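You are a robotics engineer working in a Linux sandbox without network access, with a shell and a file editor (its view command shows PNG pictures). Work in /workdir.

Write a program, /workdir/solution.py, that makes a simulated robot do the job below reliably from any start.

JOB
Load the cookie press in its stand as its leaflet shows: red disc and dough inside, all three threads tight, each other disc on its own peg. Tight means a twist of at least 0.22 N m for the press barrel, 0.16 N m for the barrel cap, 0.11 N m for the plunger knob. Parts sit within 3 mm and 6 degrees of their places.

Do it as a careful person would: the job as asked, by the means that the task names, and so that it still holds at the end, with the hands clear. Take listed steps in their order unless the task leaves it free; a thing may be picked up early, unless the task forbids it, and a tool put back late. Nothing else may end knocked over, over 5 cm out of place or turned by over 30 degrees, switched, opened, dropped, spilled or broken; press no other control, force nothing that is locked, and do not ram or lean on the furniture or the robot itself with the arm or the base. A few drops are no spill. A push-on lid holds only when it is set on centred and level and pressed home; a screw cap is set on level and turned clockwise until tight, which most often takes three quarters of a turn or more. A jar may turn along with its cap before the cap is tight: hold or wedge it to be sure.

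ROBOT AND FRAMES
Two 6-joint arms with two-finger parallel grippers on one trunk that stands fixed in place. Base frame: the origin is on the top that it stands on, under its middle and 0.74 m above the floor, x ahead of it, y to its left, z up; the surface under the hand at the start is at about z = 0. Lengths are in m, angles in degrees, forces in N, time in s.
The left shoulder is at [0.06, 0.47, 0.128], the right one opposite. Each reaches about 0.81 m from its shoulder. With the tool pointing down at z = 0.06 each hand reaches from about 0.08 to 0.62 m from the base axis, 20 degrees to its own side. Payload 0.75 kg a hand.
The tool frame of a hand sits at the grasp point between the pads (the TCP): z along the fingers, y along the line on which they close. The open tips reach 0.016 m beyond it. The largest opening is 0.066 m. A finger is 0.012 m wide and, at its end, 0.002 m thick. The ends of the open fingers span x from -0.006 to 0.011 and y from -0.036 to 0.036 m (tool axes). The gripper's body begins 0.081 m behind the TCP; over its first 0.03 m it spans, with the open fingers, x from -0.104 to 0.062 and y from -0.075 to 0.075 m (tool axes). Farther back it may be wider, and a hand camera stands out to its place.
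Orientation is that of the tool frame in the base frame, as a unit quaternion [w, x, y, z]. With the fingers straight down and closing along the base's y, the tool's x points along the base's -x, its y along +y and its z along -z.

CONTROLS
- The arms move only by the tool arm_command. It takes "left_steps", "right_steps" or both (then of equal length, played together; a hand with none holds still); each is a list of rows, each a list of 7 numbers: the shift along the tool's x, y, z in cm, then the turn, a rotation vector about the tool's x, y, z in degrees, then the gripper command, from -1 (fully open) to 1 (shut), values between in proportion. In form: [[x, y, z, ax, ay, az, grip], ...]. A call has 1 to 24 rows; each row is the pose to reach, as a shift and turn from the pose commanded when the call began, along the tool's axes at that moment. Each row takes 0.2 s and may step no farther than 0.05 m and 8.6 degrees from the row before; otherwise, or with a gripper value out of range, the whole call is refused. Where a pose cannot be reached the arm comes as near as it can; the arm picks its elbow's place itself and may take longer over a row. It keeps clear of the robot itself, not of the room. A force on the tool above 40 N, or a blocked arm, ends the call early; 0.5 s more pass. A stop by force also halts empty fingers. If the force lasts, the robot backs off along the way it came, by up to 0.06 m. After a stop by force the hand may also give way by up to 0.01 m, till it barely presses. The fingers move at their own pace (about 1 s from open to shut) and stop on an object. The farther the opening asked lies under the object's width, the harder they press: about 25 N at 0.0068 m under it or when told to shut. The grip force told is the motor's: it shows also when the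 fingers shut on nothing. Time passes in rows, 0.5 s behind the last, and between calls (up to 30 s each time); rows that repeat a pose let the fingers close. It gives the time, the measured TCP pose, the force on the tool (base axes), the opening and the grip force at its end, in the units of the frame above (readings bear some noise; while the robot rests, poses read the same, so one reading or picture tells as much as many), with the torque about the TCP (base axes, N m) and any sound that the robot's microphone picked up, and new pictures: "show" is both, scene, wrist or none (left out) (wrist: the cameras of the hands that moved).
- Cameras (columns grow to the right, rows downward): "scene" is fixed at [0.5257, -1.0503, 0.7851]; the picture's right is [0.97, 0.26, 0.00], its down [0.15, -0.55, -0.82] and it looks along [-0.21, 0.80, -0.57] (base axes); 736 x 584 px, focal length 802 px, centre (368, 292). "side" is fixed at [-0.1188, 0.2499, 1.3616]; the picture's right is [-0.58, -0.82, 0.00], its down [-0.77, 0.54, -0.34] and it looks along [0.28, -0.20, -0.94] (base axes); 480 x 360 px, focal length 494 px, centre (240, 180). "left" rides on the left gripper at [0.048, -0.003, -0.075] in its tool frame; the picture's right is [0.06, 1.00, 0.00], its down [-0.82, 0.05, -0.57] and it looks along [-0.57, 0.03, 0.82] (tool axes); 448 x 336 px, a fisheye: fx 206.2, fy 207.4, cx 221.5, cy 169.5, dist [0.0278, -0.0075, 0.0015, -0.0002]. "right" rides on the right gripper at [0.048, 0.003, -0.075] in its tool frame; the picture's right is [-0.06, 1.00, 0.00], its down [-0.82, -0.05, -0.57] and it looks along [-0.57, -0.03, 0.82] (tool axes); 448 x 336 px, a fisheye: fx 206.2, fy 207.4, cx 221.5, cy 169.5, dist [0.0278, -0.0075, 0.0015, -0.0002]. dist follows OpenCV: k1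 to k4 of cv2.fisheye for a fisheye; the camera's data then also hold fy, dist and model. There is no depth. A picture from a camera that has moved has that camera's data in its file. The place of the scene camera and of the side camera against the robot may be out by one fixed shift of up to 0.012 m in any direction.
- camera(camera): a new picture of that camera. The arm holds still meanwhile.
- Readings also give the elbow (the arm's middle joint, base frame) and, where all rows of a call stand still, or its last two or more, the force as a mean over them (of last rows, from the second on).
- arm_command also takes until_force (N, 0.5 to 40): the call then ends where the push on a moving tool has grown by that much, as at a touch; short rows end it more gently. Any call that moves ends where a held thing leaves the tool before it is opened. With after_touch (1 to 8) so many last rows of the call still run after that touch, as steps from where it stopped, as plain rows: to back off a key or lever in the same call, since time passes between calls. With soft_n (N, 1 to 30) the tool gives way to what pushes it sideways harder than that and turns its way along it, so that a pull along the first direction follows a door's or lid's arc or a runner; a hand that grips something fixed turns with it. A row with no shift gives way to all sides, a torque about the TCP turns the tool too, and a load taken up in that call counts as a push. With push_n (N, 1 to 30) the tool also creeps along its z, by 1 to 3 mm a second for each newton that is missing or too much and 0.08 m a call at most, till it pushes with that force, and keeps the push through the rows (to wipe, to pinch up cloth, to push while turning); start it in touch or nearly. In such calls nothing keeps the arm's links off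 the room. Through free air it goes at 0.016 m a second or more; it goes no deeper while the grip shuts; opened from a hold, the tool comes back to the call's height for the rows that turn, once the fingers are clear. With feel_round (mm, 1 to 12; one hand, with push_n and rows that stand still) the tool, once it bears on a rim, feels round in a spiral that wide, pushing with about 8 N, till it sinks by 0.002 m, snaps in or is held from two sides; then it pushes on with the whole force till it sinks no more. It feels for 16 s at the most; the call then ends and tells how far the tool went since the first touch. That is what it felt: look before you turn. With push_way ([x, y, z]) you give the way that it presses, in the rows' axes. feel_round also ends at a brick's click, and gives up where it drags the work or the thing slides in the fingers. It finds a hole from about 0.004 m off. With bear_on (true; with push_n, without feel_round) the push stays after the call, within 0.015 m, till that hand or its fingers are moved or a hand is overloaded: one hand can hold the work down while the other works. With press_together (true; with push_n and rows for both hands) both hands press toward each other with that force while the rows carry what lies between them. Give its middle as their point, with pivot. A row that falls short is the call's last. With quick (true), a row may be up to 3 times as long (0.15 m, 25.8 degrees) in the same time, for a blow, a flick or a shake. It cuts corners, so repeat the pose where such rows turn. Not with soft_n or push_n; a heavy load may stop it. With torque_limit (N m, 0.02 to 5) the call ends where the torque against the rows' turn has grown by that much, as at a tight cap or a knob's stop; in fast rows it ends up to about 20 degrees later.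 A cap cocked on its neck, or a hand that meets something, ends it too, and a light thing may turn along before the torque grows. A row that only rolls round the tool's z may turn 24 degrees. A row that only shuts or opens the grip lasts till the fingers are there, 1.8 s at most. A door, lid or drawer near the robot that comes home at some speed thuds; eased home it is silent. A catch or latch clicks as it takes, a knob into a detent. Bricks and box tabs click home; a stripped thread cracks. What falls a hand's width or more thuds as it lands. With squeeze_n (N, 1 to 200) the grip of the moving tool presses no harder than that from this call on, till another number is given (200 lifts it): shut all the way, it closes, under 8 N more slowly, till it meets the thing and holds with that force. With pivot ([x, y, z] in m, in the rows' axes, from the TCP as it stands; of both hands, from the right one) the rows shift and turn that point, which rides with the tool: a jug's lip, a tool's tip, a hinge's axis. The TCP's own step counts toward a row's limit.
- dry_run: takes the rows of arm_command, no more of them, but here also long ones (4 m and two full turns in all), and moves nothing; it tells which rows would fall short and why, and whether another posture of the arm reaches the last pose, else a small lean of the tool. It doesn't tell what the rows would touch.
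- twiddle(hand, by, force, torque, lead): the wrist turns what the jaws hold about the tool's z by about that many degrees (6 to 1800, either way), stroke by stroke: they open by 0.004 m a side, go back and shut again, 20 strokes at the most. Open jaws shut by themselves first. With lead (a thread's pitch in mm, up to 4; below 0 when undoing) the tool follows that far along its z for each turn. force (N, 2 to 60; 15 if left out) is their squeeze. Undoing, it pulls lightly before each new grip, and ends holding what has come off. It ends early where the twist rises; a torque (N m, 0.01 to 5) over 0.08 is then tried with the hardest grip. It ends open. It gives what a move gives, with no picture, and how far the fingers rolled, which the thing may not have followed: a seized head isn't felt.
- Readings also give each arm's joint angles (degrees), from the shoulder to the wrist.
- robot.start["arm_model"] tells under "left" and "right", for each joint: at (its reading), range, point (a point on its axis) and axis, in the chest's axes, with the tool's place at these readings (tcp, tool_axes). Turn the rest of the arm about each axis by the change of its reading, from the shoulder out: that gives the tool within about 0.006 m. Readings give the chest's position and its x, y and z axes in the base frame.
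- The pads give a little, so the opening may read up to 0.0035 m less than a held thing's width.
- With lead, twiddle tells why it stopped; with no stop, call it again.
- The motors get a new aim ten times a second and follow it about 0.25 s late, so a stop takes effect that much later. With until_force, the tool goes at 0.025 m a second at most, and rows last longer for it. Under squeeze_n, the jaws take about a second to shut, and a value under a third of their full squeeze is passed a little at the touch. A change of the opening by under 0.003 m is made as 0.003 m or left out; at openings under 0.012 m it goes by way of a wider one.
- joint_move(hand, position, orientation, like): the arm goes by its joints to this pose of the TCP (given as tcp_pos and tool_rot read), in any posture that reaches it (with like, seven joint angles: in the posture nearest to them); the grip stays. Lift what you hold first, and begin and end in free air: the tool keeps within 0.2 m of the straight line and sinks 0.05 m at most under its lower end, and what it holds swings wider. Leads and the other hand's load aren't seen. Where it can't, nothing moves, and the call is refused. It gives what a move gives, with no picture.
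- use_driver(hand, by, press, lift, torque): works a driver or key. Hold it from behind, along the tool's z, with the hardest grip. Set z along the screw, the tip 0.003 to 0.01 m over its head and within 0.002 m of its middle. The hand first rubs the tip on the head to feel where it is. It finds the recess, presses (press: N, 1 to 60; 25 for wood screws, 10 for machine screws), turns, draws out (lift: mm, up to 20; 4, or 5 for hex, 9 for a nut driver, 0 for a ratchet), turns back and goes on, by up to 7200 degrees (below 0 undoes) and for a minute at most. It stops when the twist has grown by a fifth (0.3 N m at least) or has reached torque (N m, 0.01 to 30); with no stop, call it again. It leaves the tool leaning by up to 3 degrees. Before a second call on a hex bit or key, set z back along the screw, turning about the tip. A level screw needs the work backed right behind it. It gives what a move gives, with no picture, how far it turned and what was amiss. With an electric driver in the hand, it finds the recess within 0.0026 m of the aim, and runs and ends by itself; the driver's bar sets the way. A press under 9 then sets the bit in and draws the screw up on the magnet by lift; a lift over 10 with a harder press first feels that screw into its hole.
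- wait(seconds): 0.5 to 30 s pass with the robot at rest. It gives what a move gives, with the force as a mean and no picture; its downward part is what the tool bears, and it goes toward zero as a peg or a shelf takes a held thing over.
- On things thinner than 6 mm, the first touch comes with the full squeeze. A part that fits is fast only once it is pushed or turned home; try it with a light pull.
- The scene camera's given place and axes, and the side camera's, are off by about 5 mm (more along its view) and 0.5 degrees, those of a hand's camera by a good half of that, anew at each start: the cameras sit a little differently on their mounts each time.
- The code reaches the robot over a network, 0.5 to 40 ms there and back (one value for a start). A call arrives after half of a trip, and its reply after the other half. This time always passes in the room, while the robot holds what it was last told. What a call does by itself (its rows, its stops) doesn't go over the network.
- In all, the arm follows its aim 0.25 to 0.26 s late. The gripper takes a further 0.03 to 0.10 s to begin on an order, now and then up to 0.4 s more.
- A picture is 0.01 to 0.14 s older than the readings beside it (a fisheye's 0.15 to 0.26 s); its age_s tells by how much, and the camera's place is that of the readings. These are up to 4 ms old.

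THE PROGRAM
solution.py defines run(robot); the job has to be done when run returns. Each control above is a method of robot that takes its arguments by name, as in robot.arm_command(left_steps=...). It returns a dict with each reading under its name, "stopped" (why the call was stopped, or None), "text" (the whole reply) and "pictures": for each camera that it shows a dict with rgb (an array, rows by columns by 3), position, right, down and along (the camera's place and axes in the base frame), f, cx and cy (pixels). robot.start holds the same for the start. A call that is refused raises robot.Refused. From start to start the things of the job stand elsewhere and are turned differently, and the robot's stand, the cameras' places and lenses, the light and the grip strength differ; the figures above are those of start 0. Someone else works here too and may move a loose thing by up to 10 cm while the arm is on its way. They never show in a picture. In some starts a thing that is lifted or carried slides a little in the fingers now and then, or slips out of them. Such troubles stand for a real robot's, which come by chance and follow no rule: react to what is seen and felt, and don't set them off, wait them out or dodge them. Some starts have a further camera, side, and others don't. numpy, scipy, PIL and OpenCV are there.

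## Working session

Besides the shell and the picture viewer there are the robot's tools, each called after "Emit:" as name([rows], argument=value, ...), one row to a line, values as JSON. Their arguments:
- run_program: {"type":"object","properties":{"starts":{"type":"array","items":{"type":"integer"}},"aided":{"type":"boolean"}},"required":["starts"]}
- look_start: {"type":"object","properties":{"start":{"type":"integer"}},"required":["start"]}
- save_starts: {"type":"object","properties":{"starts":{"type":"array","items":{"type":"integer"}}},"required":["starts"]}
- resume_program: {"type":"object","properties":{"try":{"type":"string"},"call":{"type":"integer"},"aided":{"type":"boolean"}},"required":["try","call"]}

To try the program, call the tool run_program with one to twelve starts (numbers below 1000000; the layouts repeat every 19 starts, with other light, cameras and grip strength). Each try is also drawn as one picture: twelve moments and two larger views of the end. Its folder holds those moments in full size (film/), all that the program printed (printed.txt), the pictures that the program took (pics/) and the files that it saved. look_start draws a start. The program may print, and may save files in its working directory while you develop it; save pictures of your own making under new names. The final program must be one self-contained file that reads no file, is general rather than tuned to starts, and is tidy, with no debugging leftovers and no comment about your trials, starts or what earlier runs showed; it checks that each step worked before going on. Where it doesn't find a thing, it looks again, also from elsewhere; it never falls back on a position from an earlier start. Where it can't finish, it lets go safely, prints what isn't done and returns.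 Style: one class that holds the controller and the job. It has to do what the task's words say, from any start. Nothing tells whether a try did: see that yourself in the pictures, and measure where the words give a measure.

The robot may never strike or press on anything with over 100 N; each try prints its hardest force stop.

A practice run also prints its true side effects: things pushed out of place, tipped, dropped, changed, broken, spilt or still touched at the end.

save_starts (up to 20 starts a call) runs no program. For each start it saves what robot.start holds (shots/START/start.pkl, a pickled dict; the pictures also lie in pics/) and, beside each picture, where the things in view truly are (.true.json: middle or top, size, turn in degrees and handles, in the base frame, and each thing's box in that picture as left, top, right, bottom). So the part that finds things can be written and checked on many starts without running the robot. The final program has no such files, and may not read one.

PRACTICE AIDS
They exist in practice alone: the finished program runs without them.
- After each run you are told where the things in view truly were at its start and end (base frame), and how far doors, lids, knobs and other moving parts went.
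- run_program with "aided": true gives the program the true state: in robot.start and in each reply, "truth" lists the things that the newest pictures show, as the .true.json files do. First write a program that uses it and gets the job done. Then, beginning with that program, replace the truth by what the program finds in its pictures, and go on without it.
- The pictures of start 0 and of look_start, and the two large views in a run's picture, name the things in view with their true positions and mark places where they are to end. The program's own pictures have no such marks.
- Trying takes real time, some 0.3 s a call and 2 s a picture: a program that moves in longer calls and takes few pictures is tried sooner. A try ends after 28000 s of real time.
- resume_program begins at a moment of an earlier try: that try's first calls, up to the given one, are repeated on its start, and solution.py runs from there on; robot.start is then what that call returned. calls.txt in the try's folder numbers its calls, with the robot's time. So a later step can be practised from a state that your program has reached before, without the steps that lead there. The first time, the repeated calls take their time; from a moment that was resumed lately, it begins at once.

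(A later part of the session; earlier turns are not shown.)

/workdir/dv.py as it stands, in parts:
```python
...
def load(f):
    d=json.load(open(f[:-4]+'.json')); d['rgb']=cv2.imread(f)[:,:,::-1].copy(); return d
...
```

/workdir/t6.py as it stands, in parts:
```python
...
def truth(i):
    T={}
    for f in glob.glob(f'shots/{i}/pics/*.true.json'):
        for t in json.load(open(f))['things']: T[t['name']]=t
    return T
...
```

View /workdir/v/a.png

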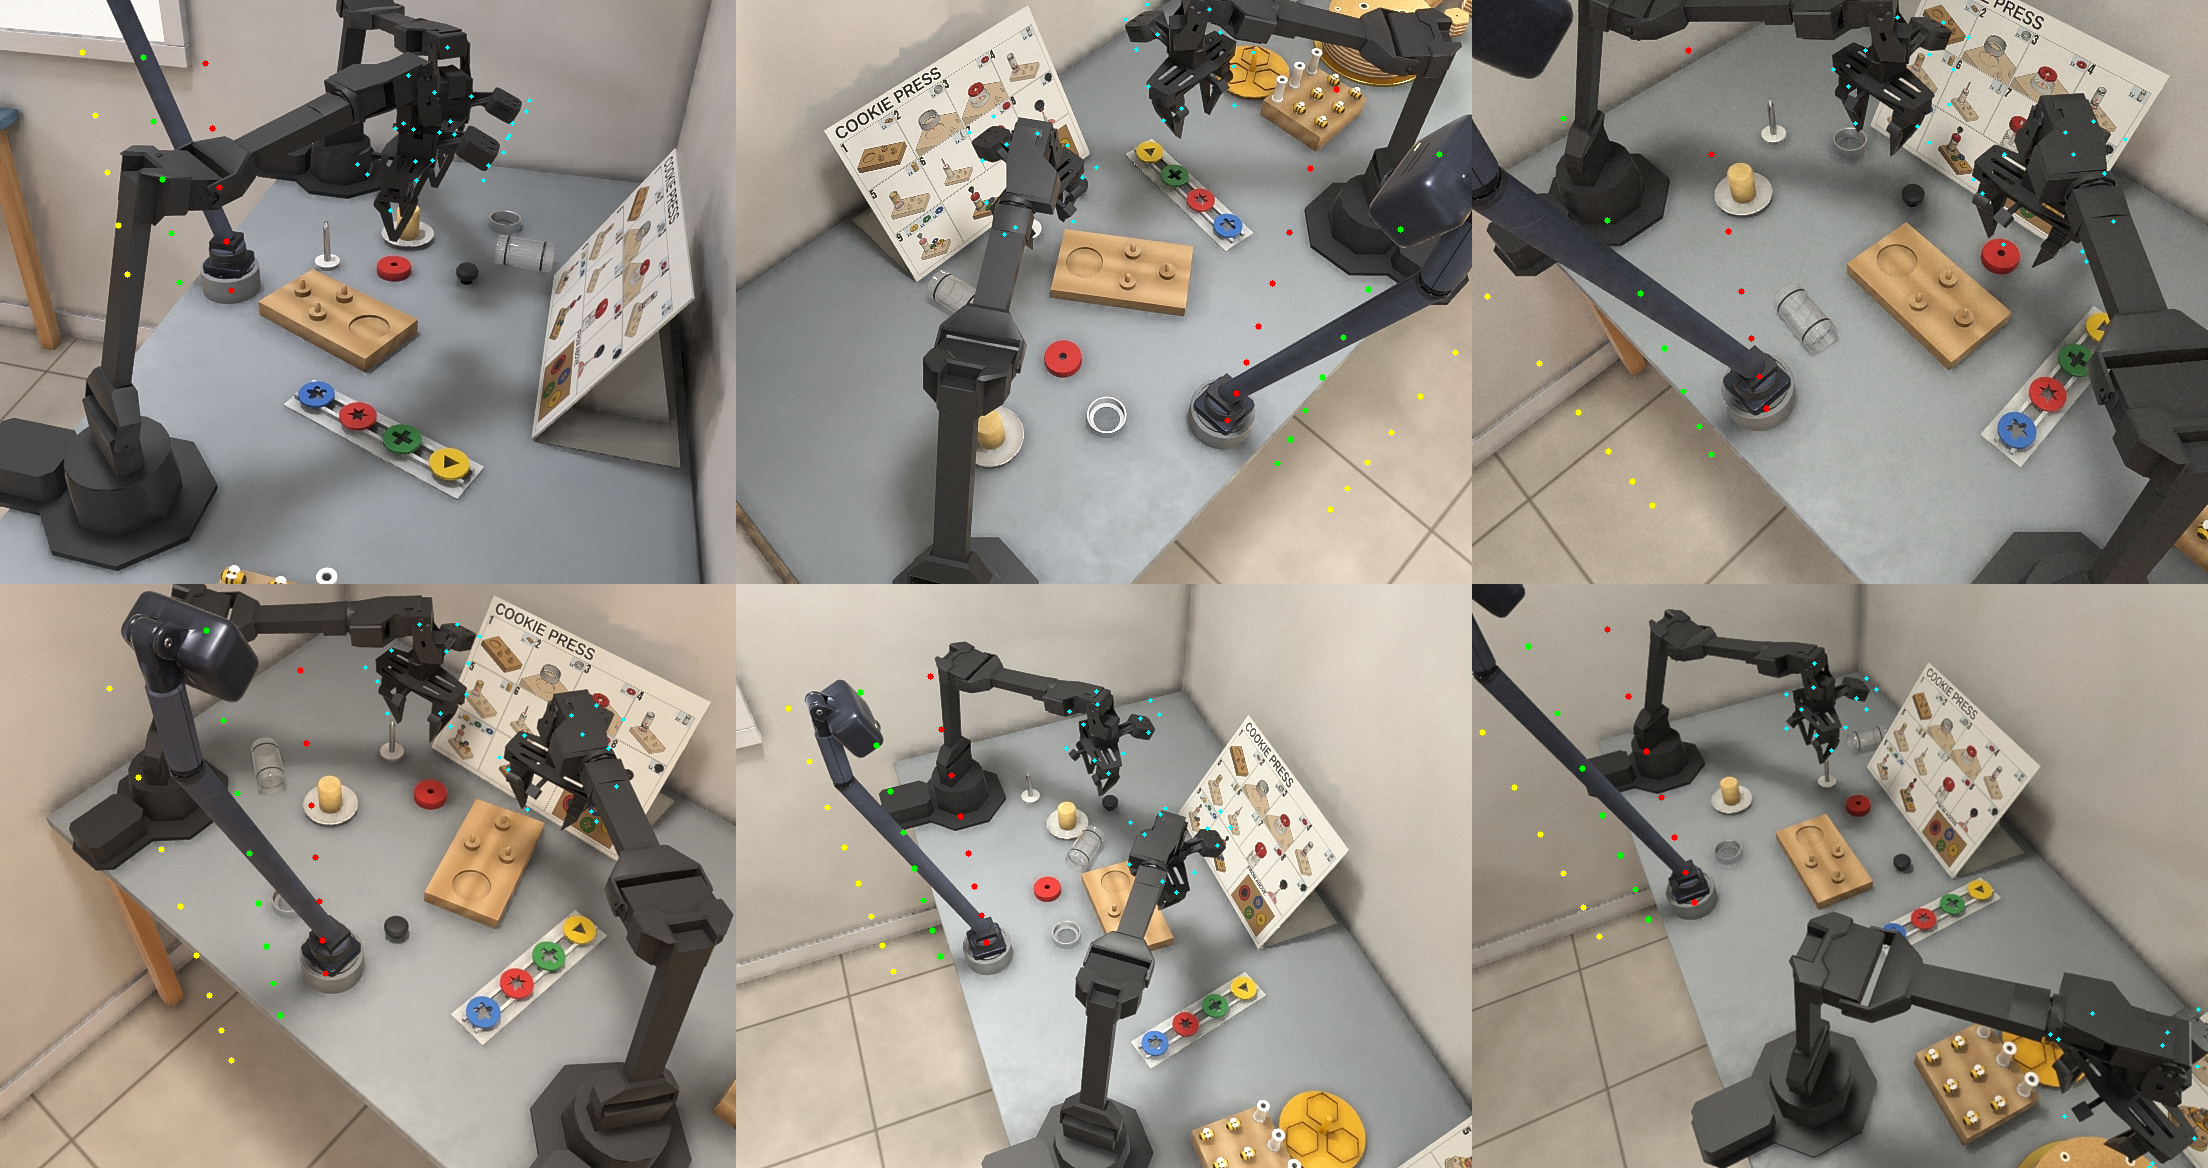

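```bash
mkdir -p /workdir/src; cd /workdir; cat > src/a_head.py <<'E'
"""Load the cookie press as its leaflet shows.

The leaflet's order is: nose ring into the stand, red disc into the ring, barrel, dough,
plunger, cap, knob, and last the blue, green and yellow discs onto their pegs.

The arms' readings are some degrees off, so each arm first calibrates itself on the stand,
whose shape is known. Parts are then found and measured with the hand cameras. Lengths are
in metres and angles in radians; poses are 4 x 4 matrices in the base frame.
"""
from types import SimpleNamespace

import cv2
import numpy as np
from scipy.optimize import least_squares
from scipy.spatial.transform import Rotation

DEG = np.pi / 180
UP = np.array([0.0, 0.0, 1.0])

# The arm: its six joints among the seven that are read, and its gripper.
JOINTS = [0, 1, 3, 4, 5, 6]
OPENING = 0.066
TIP = 0.015
LEAST_BEND = 9 * DEG
# Where friction leaves each joint against its aim, after a move down and after a move up.
FRICTION_LAG = np.array([[0.15, 1.1, 0.3, 0.25, 0.45, 0.35], [-0.15, -0.3, -0.55, -0.25, 0.0, -0.35]]) * DEG
# Spheres (x, y, z, radius) in the tool frame; a finger's y counts from its pad.
FINGER_SPHERES = np.array([[4, 2, 10, 4], [2, 7, -8, 9], [0, 13, -28, 16], [8, 17, -50, 20], [-14, 17, -55, 18]]) / 1e3
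BODY_SPHERES = np.array([[-6, y, -98, 28] for y in (-50, -25, 0, 25, 50)] + [
    [49, 0, -78, 15], [-85, 0, -112, 31], [-48, 0, -125, 25], [0, 0, -145, 40], [0, 0, -195, 40]]) / 1e3
FINGER_OUTLINE = np.array([[9, 0, 15], [-1, 0, 15], [-27, 7, -52], [-32, 8, -75], [-32, 90, -80], [20, 90, -80],
                           [25, 32, -57], [27, 26, -44], [19.5, 25, -37.5]]) / 1e3
MAST_SPHERES = np.array([[0, 0, 20, 55], [0, 0, 70, 45]] + [[-0.3 * z, 0, 90 + z, 28] for z in range(20, 420, 30)]) / 1e3

# The stand, with x from its well to its end peg.
STAND_HALF = np.array([0.115, 0.065])
STAND_TOP = 0.026
WELL_X, WELL_RADIUS, WELL_FLOOR = -0.068, 0.032, 0.021
BOSS_RADIUS, BOSS_TOP, PEG_TOP = 0.014, 0.0365, 0.055
PEGS = {"blue": (0.012, 0.032), "green": (0.012, -0.032), "yellow": (0.076, 0.0)}

# The leaflet leans away from the robot; its frame sits in the middle of its foot.
LEAFLET_HALF_WIDTH, LEAFLET_DEPTH, LEAFLET_HEIGHT = 0.21, 0.193, 0.265

# The part of the table on which things are looked for: least and greatest x and y.
TABLE = np.array([[-0.04, -0.46], [0.66, 0.52]])


class Trouble(Exception):
    """A step did not go as planned."""


# ---------------------------------------------------------------- geometry

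def pose(position=(0, 0, 0), rotation=None):
    result = np.eye(4)
    result[:3, 3] = position
    if rotation is not None:
        result[:3, :3] = rotation
    return result


def turn(vector):
    """Rotation matrix of a rotation vector."""
    return cv2.Rodrigues(np.asarray(vector, float))[0]


def turn_y(angle):
    c, s = np.cos(angle), np.sin(angle)
    return np.array([[c, 0, s], [0, 1, 0], [-s, 0, c]])


def turn_z(angle):
    c, s = np.cos(angle), np.sin(angle)
    return np.array([[c, -s, 0], [s, c, 0], [0, 0, 1]])


def nudge(x):
    """Pose of a shift x[:3] and a rotation vector x[3:]."""
    return pose(x[:3], turn(x[3:]))


def as_nudge(frame):
    return np.r_[frame[:3, 3], Rotation.from_matrix(frame[:3, :3]).as_rotvec()]


def inverse(frame):
    return pose(-frame[:3, :3].T @ frame[:3, 3], frame[:3, :3].T)


def apply(frame, points):
    return np.asarray(points) @ frame[:3, :3].T + frame[:3, 3]


def shifted(frame, shift):
    return pose(frame[:3, 3] + shift, frame[:3, :3])


def heading(vector):
    return np.arctan2(vector[1], vector[0])


def length(vector):
    return np.linalg.norm(vector, axis=-1)


def wrapped(angle):
    return (angle + np.pi) % (2 * np.pi) - np.pi


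def pointing(yaw, pitch=0.0):
    """Tool axes with the fingers down, leaning by `pitch` toward the heading `yaw`."""
    return turn_z(yaw) @ turn_y(np.pi - pitch)


def on_table(x, y, yaw=0.0, z=0.0):
    return pose((x, y, z), turn_z(yaw))
E
cat > src/b_vision.py <<'E'


# ---------------------------------------------------------------- cameras

def project(view, points):
    """Pixels of points in a fisheye picture."""
    local = (points - view.pose[:3, 3]) @ view.pose[:3, :3]
    radius = np.hypot(local[..., 0], local[..., 1]) + 1e-12
    angle = np.arctan2(radius, local[..., 2])
    bent = angle * np.polyval(view.lens, np.minimum(angle, 1.6) ** 2)
    return view.centre + view.focal * local[..., :2] * (bent / radius)[..., None]


def sample(image, pixels):
    """Bilinear samples of an image at a two-dimensional array of pixels; zero outside it."""
    pixels = pixels.astype(np.float32)
    return cv2.remap(image, pixels[..., 0], pixels[..., 1], cv2.INTER_LINEAR)


def blurred(image, sigma):
    return cv2.GaussianBlur(image, (0, 0), sigma)


def open_pixels(view, tool, gap):
    """One where the picture shows the room, zero on the fingers and outside the lens's circle."""
    rows, columns = view.rgb.shape[:2]
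    mask = np.zeros((rows, columns), np.uint8)
    cv2.circle(mask, tuple(int(c) for c in view.centre), int(1.1 * view.focal[0]), 1, -1)
    corners = FINGER_OUTLINE + (0, gap / 2, 0)
    outline = np.linspace(corners, np.roll(corners, -1, 0), 8, axis=1).reshape(-1, 3)
    for side in (-1, 1):
        cv2.fillPoly(mask, [project(view, apply(tool, outline * (1, side, 1))).round().astype(np.int32)], 0)
    return cv2.erode(mask, np.ones((2 * view.margin + 1,) * 2, np.uint8)).astype(np.float32)


def balanced(rgb, free):
    """The picture with its greys made neutral."""
    rgb = rgb.astype(np.float32)
    pixels = rgb[::3, ::3][free[::3, ::3] > 0]
    greys = pixels[(np.ptp(pixels, axis=1) < 0.2 * pixels.max(1)) & (pixels.max(1) < 245) & (pixels.min(1) > 50)]
    if len(greys) < 200:
        return rgb
    tint = np.median(greys / greys.mean(1, keepdims=True), axis=0)
    return (rgb / tint).astype(np.float32)


def channel(view, name):
    """An image that is bright where the picture has the named colour."""
    r, g, b = view.rgb[..., 0], view.rgb[..., 1], view.rgb[..., 2]
    return {"light": lambda: (r + g + b) / 3, "dark": lambda: -(r + g + b) / 3, "wood": lambda: r - b,
            "red": lambda: r - g, "green": lambda: g - r, "blue": lambda: b - r, "yellow": lambda: g - b}[name]()


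# ---------------------------------------------------------------- fitting shapes to edges
# A shape is a function from the eye's place in its own frame to the curves that show from
# there. A curve runs so that its colour lies on the left, seen from the eye.

def curve(points, tangents, colour, weight=1.0, signed=True):
    return SimpleNamespace(points=points, tangents=tangents, colour=colour, weight=weight, signed=signed)


def line(start, end, colour, weight=1.0, signed=True, spacing=0.005):
    start, end = np.array(start, float), np.array(end, float)
    count = max(2, int(length(end - start) / spacing))
    points = start + (np.arange(count)[:, None] + 0.5) / count * (end - start)
    return curve(points, np.tile(end - start, (count, 1)), colour, weight, signed)


def circle(radius, z, colour, inside=True, weight=1.0, signed=True, centre=(0, 0), shown=None, count=60):
    """A circle seen from above, with its colour inside or outside; `shown` picks points by place and outward way."""
    angles = np.arange(count) * 2 * np.pi / count
    outward = np.c_[np.cos(angles), np.sin(angles), np.zeros(count)]
    points = radius * outward + (*centre, z)
    keep = shown(points, outward) if shown else slice(None)
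    return curve(points[keep], np.cross(UP, outward)[keep] * (1 if inside else -1), colour, weight, signed)


def stand_shape(eye):
    corners = np.c_[STAND_HALF * [(-1, -1), (1, -1), (1, 1), (-1, 1)], np.full(4, STAND_TOP)]
    curves = []
    for start, end in zip(corners, np.roll(corners, -1, 0)):
        facing = (eye - start) @ np.cross(end - start, UP) / length(end - start) / length(eye)
        if not 0 < facing < 0.15:
            curves.append(line(start, end, "wood"))
        if facing > 0.15:
            curves.append(line(start * (1, 1, 0), end * (1, 1, 0), "wood", 0.2))
    curves.append(circle(WELL_RADIUS, STAND_TOP, "light", inside=False, centre=(WELL_X, 0), count=48))
    return curves + [circle(BOSS_RADIUS, BOSS_TOP, "light", weight=0.5, centre=peg, count=20) for peg in PEGS.values()]


def find_edges(view, shape, frame, reach):
    """For each point of a shape: the strongest edge within `reach` pixels across its curve."""
    steps = np.arange(-reach - 1, reach + 1.01, 0.5)
    images, found = {}, []
    for each in shape(apply(inverse(frame), view.pose[:3, 3])):
        if not len(each.points):
            continue
        if each.colour not in images:
            images[each.colour] = blurred(channel(view, each.colour), max(0.5, reach / 10))
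        pixels = project(view, apply(frame, each.points))
        along = project(view, apply(frame, each.points + 1e-4 * each.tangents)) - pixels
        along /= length(along)[:, None] + 1e-15
        across = along[:, ::-1] * (-1, 1)
        probes = pixels[:, None] + steps[:, None] * across[:, None]
        profile = sum(sample(images[each.colour], probes + k * along[:, None]) for k in (-1, 0, 1)) / 3
        slope = (profile[:, :-4] - profile[:, 4:]) / 2
        free = sample(view.free, probes)[:, 2:-2] > 0.99
        slope = (slope if each.signed else np.abs(slope)) * free
        peak = np.argmax(slope * np.exp(-0.5 * (steps[2:-2] / reach) ** 2), axis=1)
        inner = np.clip(peak, 1, slope.shape[1] - 2)
        before, top, after = (slope[np.arange(len(peak)), inner + k] for k in (-1, 0, 1))
        offset = steps[inner + 2] + np.clip(0.25 * (before - after) / np.minimum(before - 2 * top + after, -1e-6), -0.4, 0.4)
        visible = free[:, slope.shape[1] // 2] * each.weight
        strength = np.clip((top - 1.2) / 5, 0, 1) * (peak == inner) * (before > 0) * (after > 0)
        found.append((each.points, pixels + offset[:, None] * across, across, visible, strength))
    return [np.concatenate(column) for column in zip(*found)]


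def fit(views, shape, frame, doubt, reaches=(8, 4, 2.5, 2.5), axes=None):
    """Move a shape's pose till its curves lie on the pictures' edges.

    `doubt` is the spread of the first guess: three shifts and three turns about the shape's
    origin, along `axes`. `share` in the result is the part of the visible outline that fits.
    """
    pivot = pose(frame[:3, 3], axes)
    local = inverse(pivot) @ frame
    prior = 1 / np.asarray(doubt, float) ** 2
    x = np.zeros(6)
    for reach in reaches:
        edges = [(view, *find_edges(view, shape, pivot @ nudge(x) @ local, reach)) for view in views]
        visible, strength = (np.concatenate([each[k] for each in edges]) for k in (4, 5))

        def misses(x):
            moved = pivot @ nudge(x) @ local
            return np.concatenate([((project(view, apply(moved, points)) - pixels) * across).sum(1)
                                   for view, points, pixels, across, _, _ in edges])

        miss = misses(x)
        slopes = np.stack([(misses(x + 1e-5 * e) - miss) / 1e-5 for e in np.eye(6)], axis=1)
        step = np.zeros(6)
        for scale in reach * np.array([0.8, 0.5, 0.3, 0.2, 0.2]):
            weights = visible * strength / (1 + ((miss + slopes @ step) / scale) ** 2) / (0.25 * reach) ** 2
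            information = slopes.T @ (slopes * weights[:, None])
            step = -np.linalg.solve(information + np.diag(prior), slopes.T @ (weights * miss) + prior * x)
        x = x + step
    support = (visible * np.minimum(2 * strength, 1) * (np.abs(misses(x)) < 1.0)).sum()
    return SimpleNamespace(pose=pivot @ nudge(x) @ local, information=information, support=support,
                           share=support / max(visible.sum(), 1), visible=visible.sum())


# ---------------------------------------------------------------- searching the table

def table_grid(cell, z, bounds=TABLE):
    x, y = np.meshgrid(*(np.arange(bounds[0][k], bounds[1][k], cell) for k in (0, 1)))
    return np.stack([x, y, np.full(x.shape, z)], axis=-1)


def kernel_grid(cell, radius):
    steps = np.arange(-int(radius / cell), int(radius / cell) + 1) * cell
    return np.meshgrid(steps, steps)


def matched(image, kernel):
    return cv2.filter2D(image.astype(np.float32), -1, kernel.astype(np.float32), borderType=cv2.BORDER_CONSTANT)


def is_wood(rgb):
    r, g, b = rgb[..., 0], rgb[..., 1], rgb[..., 2]
    return (r - b > 0.3 * r + 4) & (g - b > 0.3 * (r - b)) & (g - b < 0.72 * (r - b))


def stand_guess(view):
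    """The pose at which the stand's top covers the most wood in one picture, up to a half turn."""
    cell = 0.005
    grid = table_grid(cell, STAND_TOP)
    pixels = project(view, grid)
    wood = np.where(is_wood(sample(view.rgb, pixels)), 1.0, -1.0) * (sample(view.free, pixels) > 0.99)
    x, y = kernel_grid(cell, 0.16)
    best, guess = -np.inf, None
    for yaw in np.arange(0, 180, 4) * DEG:
        beyond = np.maximum(np.abs(x * np.cos(yaw) + y * np.sin(yaw)) - STAND_HALF[0],
                            np.abs(y * np.cos(yaw) - x * np.sin(yaw)) - STAND_HALF[1])
        score = matched(wood, (beyond < 0) - 0.7 * ((beyond > 0) & (beyond < 0.02)))
        if score.max() > best:
            best, guess = score.max(), on_table(*grid.reshape(-1, 3)[score.argmax(), :2], yaw)
    return guess
E
cat > src/c_motion.py <<'E'


class CookiePressLoader:
    """Drives both arms through the job."""

    def __init__(self, robot):
        self.robot = robot
        self.arms = [self.describe_arm(name, robot.start) for name in ("left", "right")]
        self.reply = None
        self.note(robot.start)
        self.stand = None
        self.leaflet = None
        self.places = {}
        self.placed = []
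        self.survey_views = []

    # ------------------------------------------------------------ kinematics
    # Joint angles here are true ones: the readings plus the offsets that calibration finds.

    @staticmethod
    def describe_arm(name, start):
        model = start["arm_model"][name]
        points = np.array(model["point"])
        upper = points[3] - points[1]
        side = np.sign(points[1][1])
        sign = np.where([1, 0, 0, 1, 0, 1], np.sign(model["axis"][0][2]), 1)
        return SimpleNamespace(
            name=name, side=side, sign=sign, shoulder=points[1] + np.round(start["chest position"], 3),
            upper=length(upper), crank=np.arccos(upper[2] / length(upper)) - model["at"][1] * DEG,
            fore=length(points[5] - points[3]), hand=length(model["tcp"] - points[5]),
            limits=np.sort(np.array(model["range"])[JOINTS] * DEG * sign[:, None], axis=1),
            offsets=np.zeros(6), mount=np.zeros(6), calibrated=False, lag=FRICTION_LAG.copy(),
            read=None, aim=None, gap=OPENING, grip=-1.0, held=None, grasp=None)

    @staticmethod
    def chain(arm, q):
        """The elbow, the wrist and the tool's pose."""
        swing = turn_z(q[0])
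        elbow = arm.shoulder + arm.upper * (swing @ turn_y(q[1] + arm.crank))[:, 2]
        fore = swing @ turn_y(q[1] + q[2])
        wrist = elbow + arm.fore * fore[:, 2]
        axes = fore @ turn_z(q[3]) @ turn_y(q[4]) @ turn_z(q[5])
        return elbow, wrist, pose(wrist + arm.hand * axes[:, 2], axes)

    def forward(self, arm, q):
        return self.chain(arm, q)[2]

    @staticmethod
    def reach(arm, bend=LEAST_BEND):
        return np.sqrt(arm.upper ** 2 + arm.fore ** 2 + 2 * arm.upper * arm.fore * np.cos(bend))

    @staticmethod
    def wrist_joints(arm, wrist):
        """The first three joint angles that put the wrist at a point within reach."""
        way = wrist - arm.shoulder
        bend = np.arccos(np.clip((way @ way - arm.upper ** 2 - arm.fore ** 2) / (2 * arm.upper * arm.fore), -1, 1))
        lean = np.arctan2(length(way[:2]), way[2]) - np.arctan2(arm.fore * np.sin(bend), arm.upper + arm.fore * np.cos(bend))
        return np.array([heading(way), lean - arm.crank, bend + arm.crank])

    def solve(self, arm, tool, near=None, bend=LEAST_BEND):
        """Joint angles for a tool pose, in the posture nearest to `near`; None if there are none."""
        wrist = tool[:3, 3] - arm.hand * tool[:3, 2]
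        if length(wrist - arm.shoulder) > self.reach(arm, bend) + 1e-9:
            return None
        first = self.wrist_joints(arm, wrist)
        rest = (turn_z(first[0]) @ turn_y(first[1] + first[2])).T @ tool[:3, :3]
        roll, pitch, spin = heading(rest[:, 2]), np.arccos(np.clip(rest[2, 2], -1, 1)), np.arctan2(rest[2, 1], -rest[2, 0])
        postures = [np.r_[first, roll, pitch, spin], np.r_[first, wrapped(roll + np.pi), -pitch, wrapped(spin + np.pi)]]
        near = np.zeros(6) if near is None else near
        q = min(postures, key=lambda each: abs(each[3] - near[3]))
        return q if (np.abs(q - arm.offsets - arm.limits.mean(1)) < np.ptp(arm.limits, axis=1) / 2 - 2 * DEG).all() else None

    def joints(self, arm):
        return arm.read + arm.offsets

    def tool(self, arm):
        return self.forward(arm, self.joints(arm))

    def other(self, arm):
        return self.arms[arm is self.arms[0]]

    # ------------------------------------------------------------ talking to the robot

    def note(self, reply):
        """Take in a reply's readings; the tool's position sharpens the rounded joint angles."""
        self.reply = reply
        for arm in self.arms:
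            q = np.array(reply[arm.name + "_joint angles"])[JOINTS] * DEG * arm.sign
            at = self.forward(arm, q)[:3, 3]
            slopes = np.stack([(self.forward(arm, q + 1e-5 * e)[:3, 3] - at) / 1e-5 for e in np.eye(6)], axis=1)
            arm.read = q + slopes.T @ np.linalg.solve(slopes @ slopes.T + 0.02 * np.eye(3), reply[arm.name + "_tcp_pos"] - at)
            arm.gap = reply[arm.name + "_finger_gap"]
            if arm.aim is None:
                arm.aim = arm.read - arm.lag.mean(0)
        return reply

    def send(self, arm, aims, **options):
        """Play joint aims, in the readings' terms, as rows. Returns why they ended early, or None."""
        for first in range(0, len(aims), 24):
            batch = aims[first:first + 24]
            origin = inverse(self.forward(arm, arm.aim))
            steps = [as_nudge(origin @ self.forward(arm, q)) for q in batch]
            rows = [[*(100 * step[:3]).tolist(), *(step[3:] / DEG).tolist(), arm.grip] for step in steps]
            reply = self.robot.arm_command(**{arm.name + "_steps": rows}, **options)
            ended = reply["stopped"] or ("out of reach" if "out of reach" in reply["text"] else None)
            arm.aim = None if ended else batch[-1]
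            self.note(reply)
            if ended:
                return ended
        return None

    def follow(self, arm, path, free=True, **options):
        """Move through true joint angles, aiming each joint ahead by its friction.

        In free air the friction is learnt from where the joints come to rest.
        """
        aims, aim, at, rising = [], arm.aim, arm.read, np.full(6, -1)
        for q in path:
            q = q - arm.offsets
            moves = np.abs(q - at) > np.array([0.025, 0.025, 0.04, 0.08, 0.06, 0.25]) * DEG
            rising = np.where(moves, q > at, rising)
            aim = np.where(moves, q - arm.lag[rising, np.arange(6)], aim)
            at = np.where(moves, q, at)
            aims.append(aim)
        ended = self.send(arm, aims + aims[-1:], **options)
        if free and ended:
            raise Trouble(f"the {arm.name} arm was stopped: {ended}")
        if free:
            for joint in np.flatnonzero(rising >= 0):
                usual, lag = FRICTION_LAG[rising[joint], joint], arm.lag[rising[joint], joint]
                lag += 0.8 * (arm.read[joint] - aim[joint] - lag)
                arm.lag[rising[joint], joint] = np.clip(lag, usual - 1.5 * DEG, usual + 1.5 * DEG)
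        return ended

    def straight(self, arm, q, goal, step=0.02):
        """Joint angles along a straight line of the tool from `q` to a pose; None if out of reach."""
        start = self.forward(arm, q)
        way = as_nudge(inverse(start) @ goal)
        count = int(np.ceil(max(length(way[:3]) / step, length(way[3:]) / (5 * DEG), 1)))
        path = [q]
        for k in range(1, count + 1):
            path.append(self.solve(arm, start @ nudge(way * k / count), path[-1], bend=0.5 * LEAST_BEND))
            if path[-1] is None or np.abs(path[-1] - path[-2]).max() > 25 * DEG:
                return None
        return path[1:]

    def glide(self, arm, goal, step=0.02, free=True, **options):
        path = self.straight(arm, self.joints(arm), goal, step)
        if path is None:
            raise Trouble(f"the {arm.name} arm cannot reach {goal[:3, 3].round(3)}")
        return self.follow(arm, path, free, **options)

    def miss(self, arm, goal, point=(0, 0, 0)):
        """Where a point that rides with the tool is, against where it would be at the goal."""
        return apply(self.tool(arm), point) - apply(goal, point)

    def settle(self, arm, goal, within=0.0004, step=0.02, point=(0, 0, 0)):
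        """Glide to a pose and correct till a point of the tool rests there; height counts half."""
        for _ in range(7):
            self.glide(arm, goal, step)
            tilt = length(self.tool(arm)[:3, 2] - goal[:3, 2])
            if length(self.miss(arm, goal, point) * (1, 1, 0.5)) < within and tilt < 0.4 * DEG + 10 * within:
                break

    def swing(self, arm, q):
        """Go to joint angles by the joints; this also tells exactly where the arm is aimed."""
        aim = q - arm.offsets - FRICTION_LAG.mean(0)
        tool = self.forward(arm, aim)
        try:
            reply = self.robot.joint_move(
                hand=arm.name, position=tool[:3, 3].tolist(),
                orientation=np.roll(Rotation.from_matrix(tool[:3, :3]).as_quat(), 1).tolist(),
                like=np.insert(aim * arm.sign / DEG, 2, 0).tolist())
        except self.robot.Refused as refusal:
            raise Trouble(f"the {arm.name} arm found no way: {refusal}") from refusal
        arm.aim, arm.lag = None if reply["stopped"] else aim, (arm.lag + FRICTION_LAG) / 2
        self.note(reply)
        if reply["stopped"] or np.abs(self.joints(arm) - q).max() > 20 * DEG:
            arm.aim = arm.read - arm.lag.mean(0)
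            raise Trouble(f"the {arm.name} arm did not arrive: {reply['stopped']}")

    def set_fingers(self, arm, gap, squeeze=200):
        arm.grip = float(np.clip(1 - 2 * gap / OPENING, -1, 1))
        return self.send(arm, [arm.aim] * 4, squeeze_n=squeeze)

    # ------------------------------------------------------------ keeping clear

    def spheres(self, arm, q, gap=None):
        """Spheres that cover the forearm, the hand and what it holds."""
        elbow, wrist, tool = self.chain(arm, q)
        finger = FINGER_SPHERES + (0, (arm.gap if gap is None else gap) / 2, 0, 0)
        local = [finger, finger * (1, -1, 1, 1), BODY_SPHERES]
        if arm.held:
            part = PARTS[arm.held]
            heights = np.linspace(0.008, part.height - 0.008, 1 + int(part.height / 0.025))
            rim = circle(part.radius - 0.008, 0, None, count=8).points
            points = apply(arm.grasp, (rim + heights[:, None, None] * UP).reshape(-1, 3))
            local.append(np.c_[points, np.full(len(points), 0.009)])
        local = np.vstack(local)
        return np.vstack([np.c_[apply(tool, local[:, :3]), local[:, 3]],
                          np.c_[np.linspace(elbow, wrist, 8)[:-1], np.full(7, 0.04)]])

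    def clearance(self, arm, path, ignore=(), gap=None):
        """For each posture of a path, the least distance of the arm from the room and the robot."""
        own = np.array([self.spheres(arm, q, gap) for q in path])
        points, other = own[..., :3], self.other(arm)

        def from_box(frame, half, top):
            local = apply(inverse(frame), points)
            return length(np.maximum(np.abs(local) - (*half, top), 0))

        def from_post(centre, radius, top):
            return np.hypot(np.maximum(length(points[..., :2] - centre[:2]) - radius, 0), np.maximum(points[..., 2] - top, 0))

        rooms = [points[..., 2]]
        for each in self.arms:
            rooms += [from_post(each.shoulder, 0.105, 0.015), from_post(each.shoulder, 0.07, 0.15)]
        balls = MAST_SPHERES if "arm" in ignore else np.vstack([MAST_SPHERES, self.spheres(other, self.joints(other))])
        rooms.append((length(points[:, :, None] - balls[:, :3]) - balls[:, 3]).min(-1))
        ahead, aside, up = np.moveaxis(apply(inverse(on_table(0.42, 0) if self.leaflet is None else self.leaflet), points), -1, 0)
        before = (up * LEAFLET_DEPTH - ahead * LEAFLET_HEIGHT) / np.hypot(LEAFLET_DEPTH, LEAFLET_HEIGHT)
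        beside = 0 if self.leaflet is None else np.maximum(np.abs(aside) - LEAFLET_HALF_WIDTH, 0)
        rooms.append(np.hypot(np.maximum(np.maximum(before, up - LEAFLET_HEIGHT), 0), beside))
        rooms.append(np.maximum(points[..., 1] - TABLE[0, 1] + 0.04, points[..., 2] - 0.16))
        if not self.places:
            rooms.append(points[..., 2] - 0.09)
        if self.stand is not None and "stand" not in ignore:
            rooms.append(from_box(self.stand, STAND_HALF, STAND_TOP))
            rooms += [from_post(apply(self.stand, (*peg, 0)), BOSS_RADIUS, PEG_TOP)
                      for name, peg in PEGS.items() if name not in ignore]
        for name, frame in self.places.items():
            if name not in ignore and name != arm.held:
                part = PARTS[name]
                local = apply(inverse(frame), points)
                beyond = np.abs(local[..., 2] - part.height / 2) - part.height / 2
                rooms.append(np.hypot(np.maximum(length(local[..., :2]) - part.radius, 0), np.maximum(beyond, 0)))
        return (np.min(rooms, axis=0) - own[..., 3]).min(1)

    def raised(self, arm, q, rise, tuck=0.0):
        """A posture with the wrist higher by `rise`, and drawn in by `tuck` or as far as that needs."""
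        way = self.chain(arm, q)[1] - arm.shoulder + rise * UP
        out = min(length(way[:2]) - tuck, np.sqrt(max(self.reach(arm) ** 2 - way[2] ** 2, 0)))
        first = self.wrist_joints(arm, arm.shoulder + turn_z(q[0]) @ (max(out, 0.15), 0, way[2]))
        pitch = q[4] + (q[1] + q[2] - first[1] - first[2]) * np.cos(q[3])
        return np.r_[first, q[3], np.clip(pitch, *(arm.limits[4] + (6 * DEG, -6 * DEG))), q[5]]

    def travel(self, arm, goal, margin=0.025):
        """Go to a posture: up, across and down, as low as keeps clear of everything."""
        start = self.joints(arm)
        heights = [self.forward(arm, q)[2, 3] for q in (start, goal)]
        ends = np.minimum(self.clearance(arm, [start, goal]) - 0.004, margin)
        best, route = -np.inf, None
        for tuck, level in [(t, z) for t in (0, 0.08) for z in (0.0, 0.09, 0.13, 0.17, 0.21, 0.25, 0.3, 0.35)]:
            up, down = ([self.raised(arm, q, max(level - z, 0) * share, tuck * share ** 2)
                         for share in np.linspace(0, 1, 2 + int((max(level - z, 0) + 2 * tuck) / 0.025))]
                        for q, z in zip((start, goal), heights))
            across = np.linspace(up[-1], down[-1], 3 + int(length(up[-1] - down[-1]) / (4 * DEG)))
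            travelled = np.array([self.forward(arm, q)[:3, 3] for q in across])
            wanted = np.minimum(np.minimum(ends[0] + 0.3 * length(travelled - self.forward(arm, start)[:3, 3]),
                                           ends[1] + 0.3 * length(travelled - self.forward(arm, goal)[:3, 3])), margin)
            spare = min((self.clearance(arm, across) - wanted).min(), self.clearance(arm, up).min() - ends[0],
                        self.clearance(arm, down).min() - ends[1])
            if spare > best:
                best, route = spare, (up, down)
            if spare >= 0:
                break
        if best < -0.6 * margin:
            raise Trouble(f"the {arm.name} arm has no clear way")
        up, down = route
        if np.abs(up[-1] - start).max() > DEG:
            self.follow(arm, up[1:])
        parts = 1 + int(abs(down[-1][0] - up[-1][0]) / (60 * DEG))
        for q in np.linspace(up[-1], down[-1], parts + 1)[1:]:
            self.swing(arm, q)
        if np.abs(down[-1] - goal).max() > DEG:
            self.follow(arm, down[-2::-1])

    def park(self, arm):
        """Draw an arm back to its own side of the table."""
        q = self.solve(arm, pose(arm.shoulder + (0.22, -0.06 * arm.side, 0.14), pointing(-15 * DEG * arm.side)))
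        if np.abs(q - self.joints(arm)).max() > 5 * DEG:
            self.travel(arm, q)
E
cat > src/d_see.py <<'E'

    # ------------------------------------------------------------ seeing

    def look(self, arm):
        """A picture from a hand's camera, taken at rest."""
        self.note(self.robot.wait(seconds=0.5))
        picture = self.robot.camera(camera=arm.name)["pictures"][arm.name]
        axes = Rotation.from_matrix(np.c_[picture["right"], picture["down"], picture["along"]]).as_matrix()
        view = SimpleNamespace(
            arm=arm, read=arm.read, rgb=picture["rgb"], margin=3 if arm.calibrated else 9,
            seat=inverse(self.forward(arm, arm.read)) @ pose(picture["position"], axes),
            focal=np.array([picture["f"], picture["fy"]]), centre=np.array([picture["cx"], picture["cy"]]),
            lens=np.r_[picture["dist"][::-1], 1.0])
        view.pose = self.camera_pose(view, arm.offsets, arm.mount)
        view.tool = self.tool(arm)
        view.free = open_pixels(view, view.tool, arm.gap)
        view.rgb = balanced(view.rgb, view.free)
        return view

    def camera_pose(self, view, offsets, mount):
        return self.forward(view.arm, view.read + offsets) @ view.seat @ nudge(mount)

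    def viewpoint(self, arm, target, axes, distance):
        """A clear posture with these tool axes that shows a point beyond the fingertips, or None."""
        camera = np.array([0.048, 0, -0.075])
        sight = np.array([-0.27, 0, 0.96])
        q = self.solve(arm, pose(target - axes @ (camera + distance * sight), axes))
        return q if q is not None and abs(q[4]) > 15 * DEG and self.clearance(arm, [q])[0] > 0.025 else None

    def bearing(self, arm, point):
        return heading(point[:2] - arm.shoulder[:2])

    def sight_stand(self, view, guess=None):
        """The stand's pose as one picture shows it, or None."""
        if guess is None:
            guess = stand_guess(view)
            guesses, reaches = [guess, guess @ on_table(0, 0, np.pi)], (14, 10, 6, 4, 2.5, 2.5)
        else:
            guesses, reaches = [guess], (10, 6, 4, 2.5, 2.5)
        fits = [fit([view], stand_shape, each, [0.02] * 3 + [0.08] * 3, reaches) for each in guesses]
        best = max(fits, key=lambda each: each.support)
        return best if best.support > 85 and best.share > 0.72 else None

    def adjust(self, sightings):
        """Fit joint offsets, camera mounts and the stand's place to all sightings of the stand."""
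        stand = self.stand
        spread = np.r_[np.tile(np.r_[np.array([1, 1, 1.5, 3, 3, 3]) * DEG, 0.002, 0.002, 0.003, [0.4 * DEG] * 3], 2), 1, 1, 1]

        def errors(x):
            frame = on_table(*x[24:26]) @ stand @ on_table(0, 0, x[26])
            rows = []
            for view, seen, weight in sightings:
                own = x[:12] if view.arm is self.arms[0] else x[12:24]
                measured = self.camera_pose(view, own[:6], own[6:]) @ seen
                error = weight @ np.r_[frame[:3, 3] - measured[:3, 3], as_nudge(frame @ inverse(measured))[3:]]
                rows.append(error / (1 + error @ error / 30) ** 0.25)
            return np.r_[np.concatenate(rows), x / spread]

        start = np.r_[np.concatenate([np.r_[arm.offsets, arm.mount] for arm in self.arms]), 0, 0, 0]
        result = least_squares(errors, start, x_scale=np.minimum(spread, 0.01), max_nfev=12)
        for arm, own in zip(self.arms, result.x[:24].reshape(2, 12)):
            arm.offsets, arm.mount = own[:6], own[6:]
        self.stand = on_table(*result.x[24:26]) @ stand @ on_table(0, 0, result.x[26])
        return length(result.fun[:-27].reshape(-1, 6))

    def record(self, view, sighting):
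        """What `adjust` needs of a sighting: the stand in the camera's frame and the weight of that."""
        floor = np.diag([0.00015] * 3 + [0.05 * DEG] * 3) ** 2
        spread = np.linalg.inv(sighting.information + np.eye(6)) + floor
        return view, inverse(view.pose) @ sighting.pose, np.linalg.cholesky(np.linalg.inv(spread)).T

    def find_stand(self, arm):
        """Look over the table from one place after another till the stand shows whole."""
        targets = [np.array([x, y * arm.side, 0]) for x, y in ((0.27, 0), (0.25, 0.12), (0.35, 0), (0.17, 0), (0.3, -0.1), (0.3, 0.25))]
        if self.stand is not None:
            targets.insert(0, self.stand[:3, 3])
        for target in targets:
            for _ in range(2):
                postures = [self.viewpoint(arm, target, pointing(self.bearing(arm, target), pitch * DEG), distance)
                            for pitch in (0, 10, 20, 30) for distance in (0.3, 0.26, 0.34)]
                postures = [q for q in postures if q is not None]
                if not postures:
                    break
                self.travel(arm, postures[0])
                view = self.look(arm)
                sighting = self.sight_stand(view)
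                if sighting:
                    return view, sighting
                target = stand_guess(view)[:3, 3]
        raise Trouble("the stand is not to be seen")

    def calibrate(self):
        """Show each hand's camera the stand from many sides, to learn how the readings are off."""
        sightings = []
        for arm in self.arms:
            self.park(self.other(arm))
            view, sighting = self.find_stand(arm)
            if self.stand is None:
                self.stand = on_table(*sighting.pose[:2, 3], heading(sighting.pose[:, 0]))
            sightings.append(self.record(view, sighting))
            self.adjust(sightings)
            for spin, pitch, lean in ((0, 10, 25), (60, 30, 10), (115, 5, 0), (60, 0, -15), (0, 40, 0), (0, -8, 0),
                                      (-60, 0, 15), (-115, 5, 0), (-60, 30, -10), (0, 10, -25)):
                target = apply(self.stand, STAND_TOP * UP)
                postures = [self.viewpoint(arm, target, turn_z(self.bearing(arm, target)) @ turn((lean * DEG, 0, 0))
                                           @ pointing(0, (pitch + more) * DEG) @ turn_z(spin * DEG), distance)
                            for more in (0, 8, 16, 24) for distance in (0.23, 0.26, 0.3)]
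                postures = [q for q in postures if q is not None]
                if not postures:
                    continue
                self.travel(arm, postures[0])
                view = self.look(arm)
                sighting = self.sight_stand(view, self.stand) or self.sight_stand(view)
                if sighting:
                    sightings.append(self.record(view, sighting))
                    self.adjust(sightings)
            arm.calibrated = True
        return sightings
E
cat > build.py <<'E'
import sys,glob
parts=sorted(glob.glob('src/[a-y]_*.py'))
s=''.join(open(p).read() for p in parts)
open('core.py','w').write(s)
if len(sys.argv)>1: s+='\n'+open('devbase.py').read()+'\n'+open(sys.argv[1]).read()
else: s+=open('src/z_run.py').read()
open('solution.py','w').write(s)
E
cat > devbase.py <<'E'
import pickle, time, traceback, copy, sys
np.set_printoptions(suppress=True, linewidth=200, precision=2)
class Spy:
    """logs calls"""
    def __init__(s, robot):
        s._r=robot; s.start=robot.start; s.Refused=robot.Refused; s.n=0; s.log=[]; s.truth={}
        for t in robot.start.get('truth') or []: s.truth[t['name']]=t
    def __getattr__(s, name):
        f=getattr(s._r,name)
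        def g(**k):
            try: o=f(**k)
            except s.Refused as e:
                print('REFUSED',name,e); raise
            s.n+=1
            for t in o.get('truth') or []: s.truth[t['name']]=t
            s.log.append((s.n,name,k,{a:b for a,b in o.items() if a not in('pictures','truth')}))
            extra=[l for l in o['text'].split('\n') if not l.startswith(('t:','left_','right_','chest','taken')) and 'joints allow' not in l]
            if extra and name!='dry_run': print(f'   [{s.n} {name} t={o.get("t")}]',' | '.join(extra)[:400])
            return o
        return g
class Dev(CookiePressLoader):
    def __init__(s, robot):
        s.views=[]
        super().__init__(Spy(robot))
    def look(s, arm, *a, **k):
        v=super().look(arm,*a,**k); v.n=s.robot.n; v.held=arm.held; v.grasp=arm.grasp; v.gap=arm.gap
        d=dict(vars(v)); d['arm']=arm.name; d['rgb']=np.clip(v.rgb,0,255).astype(np.uint8); d['free']=v.free.astype(np.uint8); d['truth']=dict(s.robot.truth); d['stand']=s.stand; d['places']=dict(s.places); d['t']=s.reply['t']
        s.views.append(d)
        return v
    def dump(s):
        import gzip
        with gzip.open('dev.pkl.gz','wb',compresslevel=1) as f: pickle.dump(dict(views=s.views,log=s.robot.log,start={k:v for k,v in s.robot.start.items() if k!='pictures'},arms=s.arms),f)
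    def checkpoint(s,tag):
        d={k:v for k,v in vars(s).items() if k not in('robot','views')}
        pickle.dump((d,s.robot.n,s.robot.truth),open(f'ck_{tag}.pkl','wb')); print(f'== checkpoint {tag} call {s.robot.n} t={s.reply["t"]}')
    @classmethod
    def restore(cls,robot,path):
        s=cls.__new__(cls); d,n,truth=pickle.load(open(path,'rb')); vars(s).update(d); s.robot=Spy(robot); s.robot.n=n; s.robot.truth=truth; s.views=[]
        return s
    def true(s,name):
        full=[k for k in s.robot.truth if name in k.split() and (name!='barrel' or k=='press barrel') and (name!='plunger' or k=='press plunger')]
        return s.robot.truth[full[0]] if full else None
E
cat > e1.py <<'E'
def run(robot):
    c=Dev(robot); t0=time.time()
    try:
        S=c.calibrate(); r=c.adjust(S); t=c.true('stand')
        print('n',[sum(v.arm is a for v,_,_ in S) for a in c.arms],'res',r.round(1))
        print('stand err',(c.stand[:2,3]-t['centre'][:2])*1000,round(heading(c.stand[:,0])/DEG,1),t['yaw'],'t',c.reply['t'],'real',round(time.time()-t0))
        for a in c.arms: print(a.name,a.offsets/DEG,a.mount[:3]*1000,a.mount[3:]/DEG)
        pickle.dump([(v.arm.name,v.read,v.seat,s,w) for v,s,w in S],open('sight.pkl','wb'))
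        a=c.arms[1]; P=c.stand[:3,3]; yaw=c.bearing(a,P); P=P-0.04*turn_z(yaw)[:,0]
        c.travel(a,c.solve(a,pose(P+[0,0,.16],pointing(yaw))))
        for d in ([0,0,.15],[0.002,0,.15],[0.002,-.001,.15],[0.002,-.001,.13],[0.002,-.001,.125],[0,0,.125],[0,0,.14]):
            g=pose(P+d,pointing(yaw)); out=[]
            for i in range(4):
                c.glide(a,g); out.append(str((c.miss(a,g)*1000).round(1)))
            print(' '.join(out))
        print(a.lag/DEG)
    except Exception: traceback.print_exc(file=sys.stdout)
    c.dump()
E
python3 build.py e1.py; python3 -c "import core"
```

```text
(no output)
```

Emit:
run_program(starts=[0], aided=true)

```text
start 0: the program ran to its end; ended at 95 s after 97 calls; force stops 0; side effects: none; picture: runs/006_start0/film.png
truly, at the start (base frame, m): press stand middle [0.207, -0.053, 0.028], turned 155.0 degrees; nose ring middle [0.43, 0.34, 0.01], turned -38.0 degrees; blue disc middle [0.234, -0.242, 0.016], turned -112.0 degrees; red disc middle [0.302, -0.269, 0.016], turned -112.0 degrees; green disc middle [0.371, -0.297, 0.016], turned -112.0 degrees; yellow disc middle [0.44, -0.324, 0.016], turned -112.0 degrees; chilled dough log middle [0.257, 0.248, 0.034], turned -75.0 degrees; press plunger middle [0.138, 0.116, 0.045], turned 68.0 degrees; press barrel middle [0.481, 0.205, 0.026], turned -3.0 degrees; barrel cap middle [0.26, 0.122, 0.009], turned 176.0 degrees; plunger knob middle [0.39, 0.127, 0.016], turned -73.0 degrees; white saucer middle [0.257, 0.248, 0.007], turned -75.0 degrees; ribbed drainer middle [0.337, -0.283, 0.007], turned -112.0 degrees; press leaflet middle [0.634, -0.03, 0.133], turned -90.0 degrees
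truly, at the end (base frame, m): press stand middle [0.207, -0.053, 0.028], turned 155.0 degrees; nose ring middle [0.43, 0.34, 0.01], turned -38.0 degrees; blue disc middle [0.234, -0.242, 0.016], turned -112.0 degrees; red disc middle [0.302, -0.269, 0.016], turned -112.0 degrees; green disc middle [0.371, -0.297, 0.016], turned -112.0 degrees; yellow disc middle [0.44, -0.324, 0.016], turned -112.0 degrees; chilled dough log middle [0.257, 0.248, 0.034], turned -75.0 degrees; press plunger middle [0.138, 0.116, 0.045], turned 68.0 degrees; press barrel middle [0.481, 0.205, 0.026], turned -3.0 degrees; barrel cap middle [0.26, 0.122, 0.009], turned 176.0 degrees; plunger knob middle [0.39, 0.127, 0.016], turned -73.0 degrees; ribbed drainer middle [0.337, -0.283, 0.007], turned -112.0 degrees; white saucer middle [0.257, 0.248, 0.007], turned -75.0 degrees; press leaflet middle [0.634, -0.03, 0.133], turned -90.0 degrees
n [11, 11] res [2.1 1.7 1.7 2.  1.8 2.  1.7 1.2 1.  1.6 2.2 1.2 2.2 1.1 1.9 1.1 2.3 1.2 2.5 1.6 1.5 2.2]
stand err [-1.86  1.16] 154.9 155.0 t 67.9 real 64
left [-0.22  0.23  0.02  0.28  0.15 -1.51] [-1.16 -2.29 -6.76] [-0.03  0.1   0.1 ]
right [-0.57 -0.03  0.04  1.89  0.59 -1.22] [1.51 0.34 2.43] [-0.15  0.51  0.24]
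[-1.3 -1.2 -7.8] [ 0.5 -1.2 -5.7] [ 1.2 -0.3 -0.1] [-1.4  0.1 -0.4]
[-1.1 -0.1 -1.1] [0.6 0.4 0.4] [-0.1 -0.9  0.2] [ 0.8 -1.3  0. ]
[-0.2  0.1 -0.1] [-0.5 -0.8 -0.4] [-0.5 -0.5 -0.5] [ 0.8  0.8 -0.2]
[0.4 0.6 2.6] [-1.4  0.2 -1.3] [-0.6  0.9  0.2] [0.4 0.7 0.7]
[-1.4 -0.2 -1.8] [-0.7  0.1 -1. ] [ 0.5  0.  -0.8] [ 0.1  0.  -0.3]
[-0.7 -0.1 -1.3] [-0.6  0.5  1. ] [0.6 0.2 1.3] [ 0.3  0.7 -0.2]
[ 0.1  0.1 -0.2] [-0.3 -0.6  1.8] [0.3 0.2 0.2] [ 0.4  0.3 -1.3]
[[ 0.27  1.54  0.46  0.16 -0.01  0.04]
 [-0.13  0.4   0.02 -0.08  0.13 -0.37]]
```

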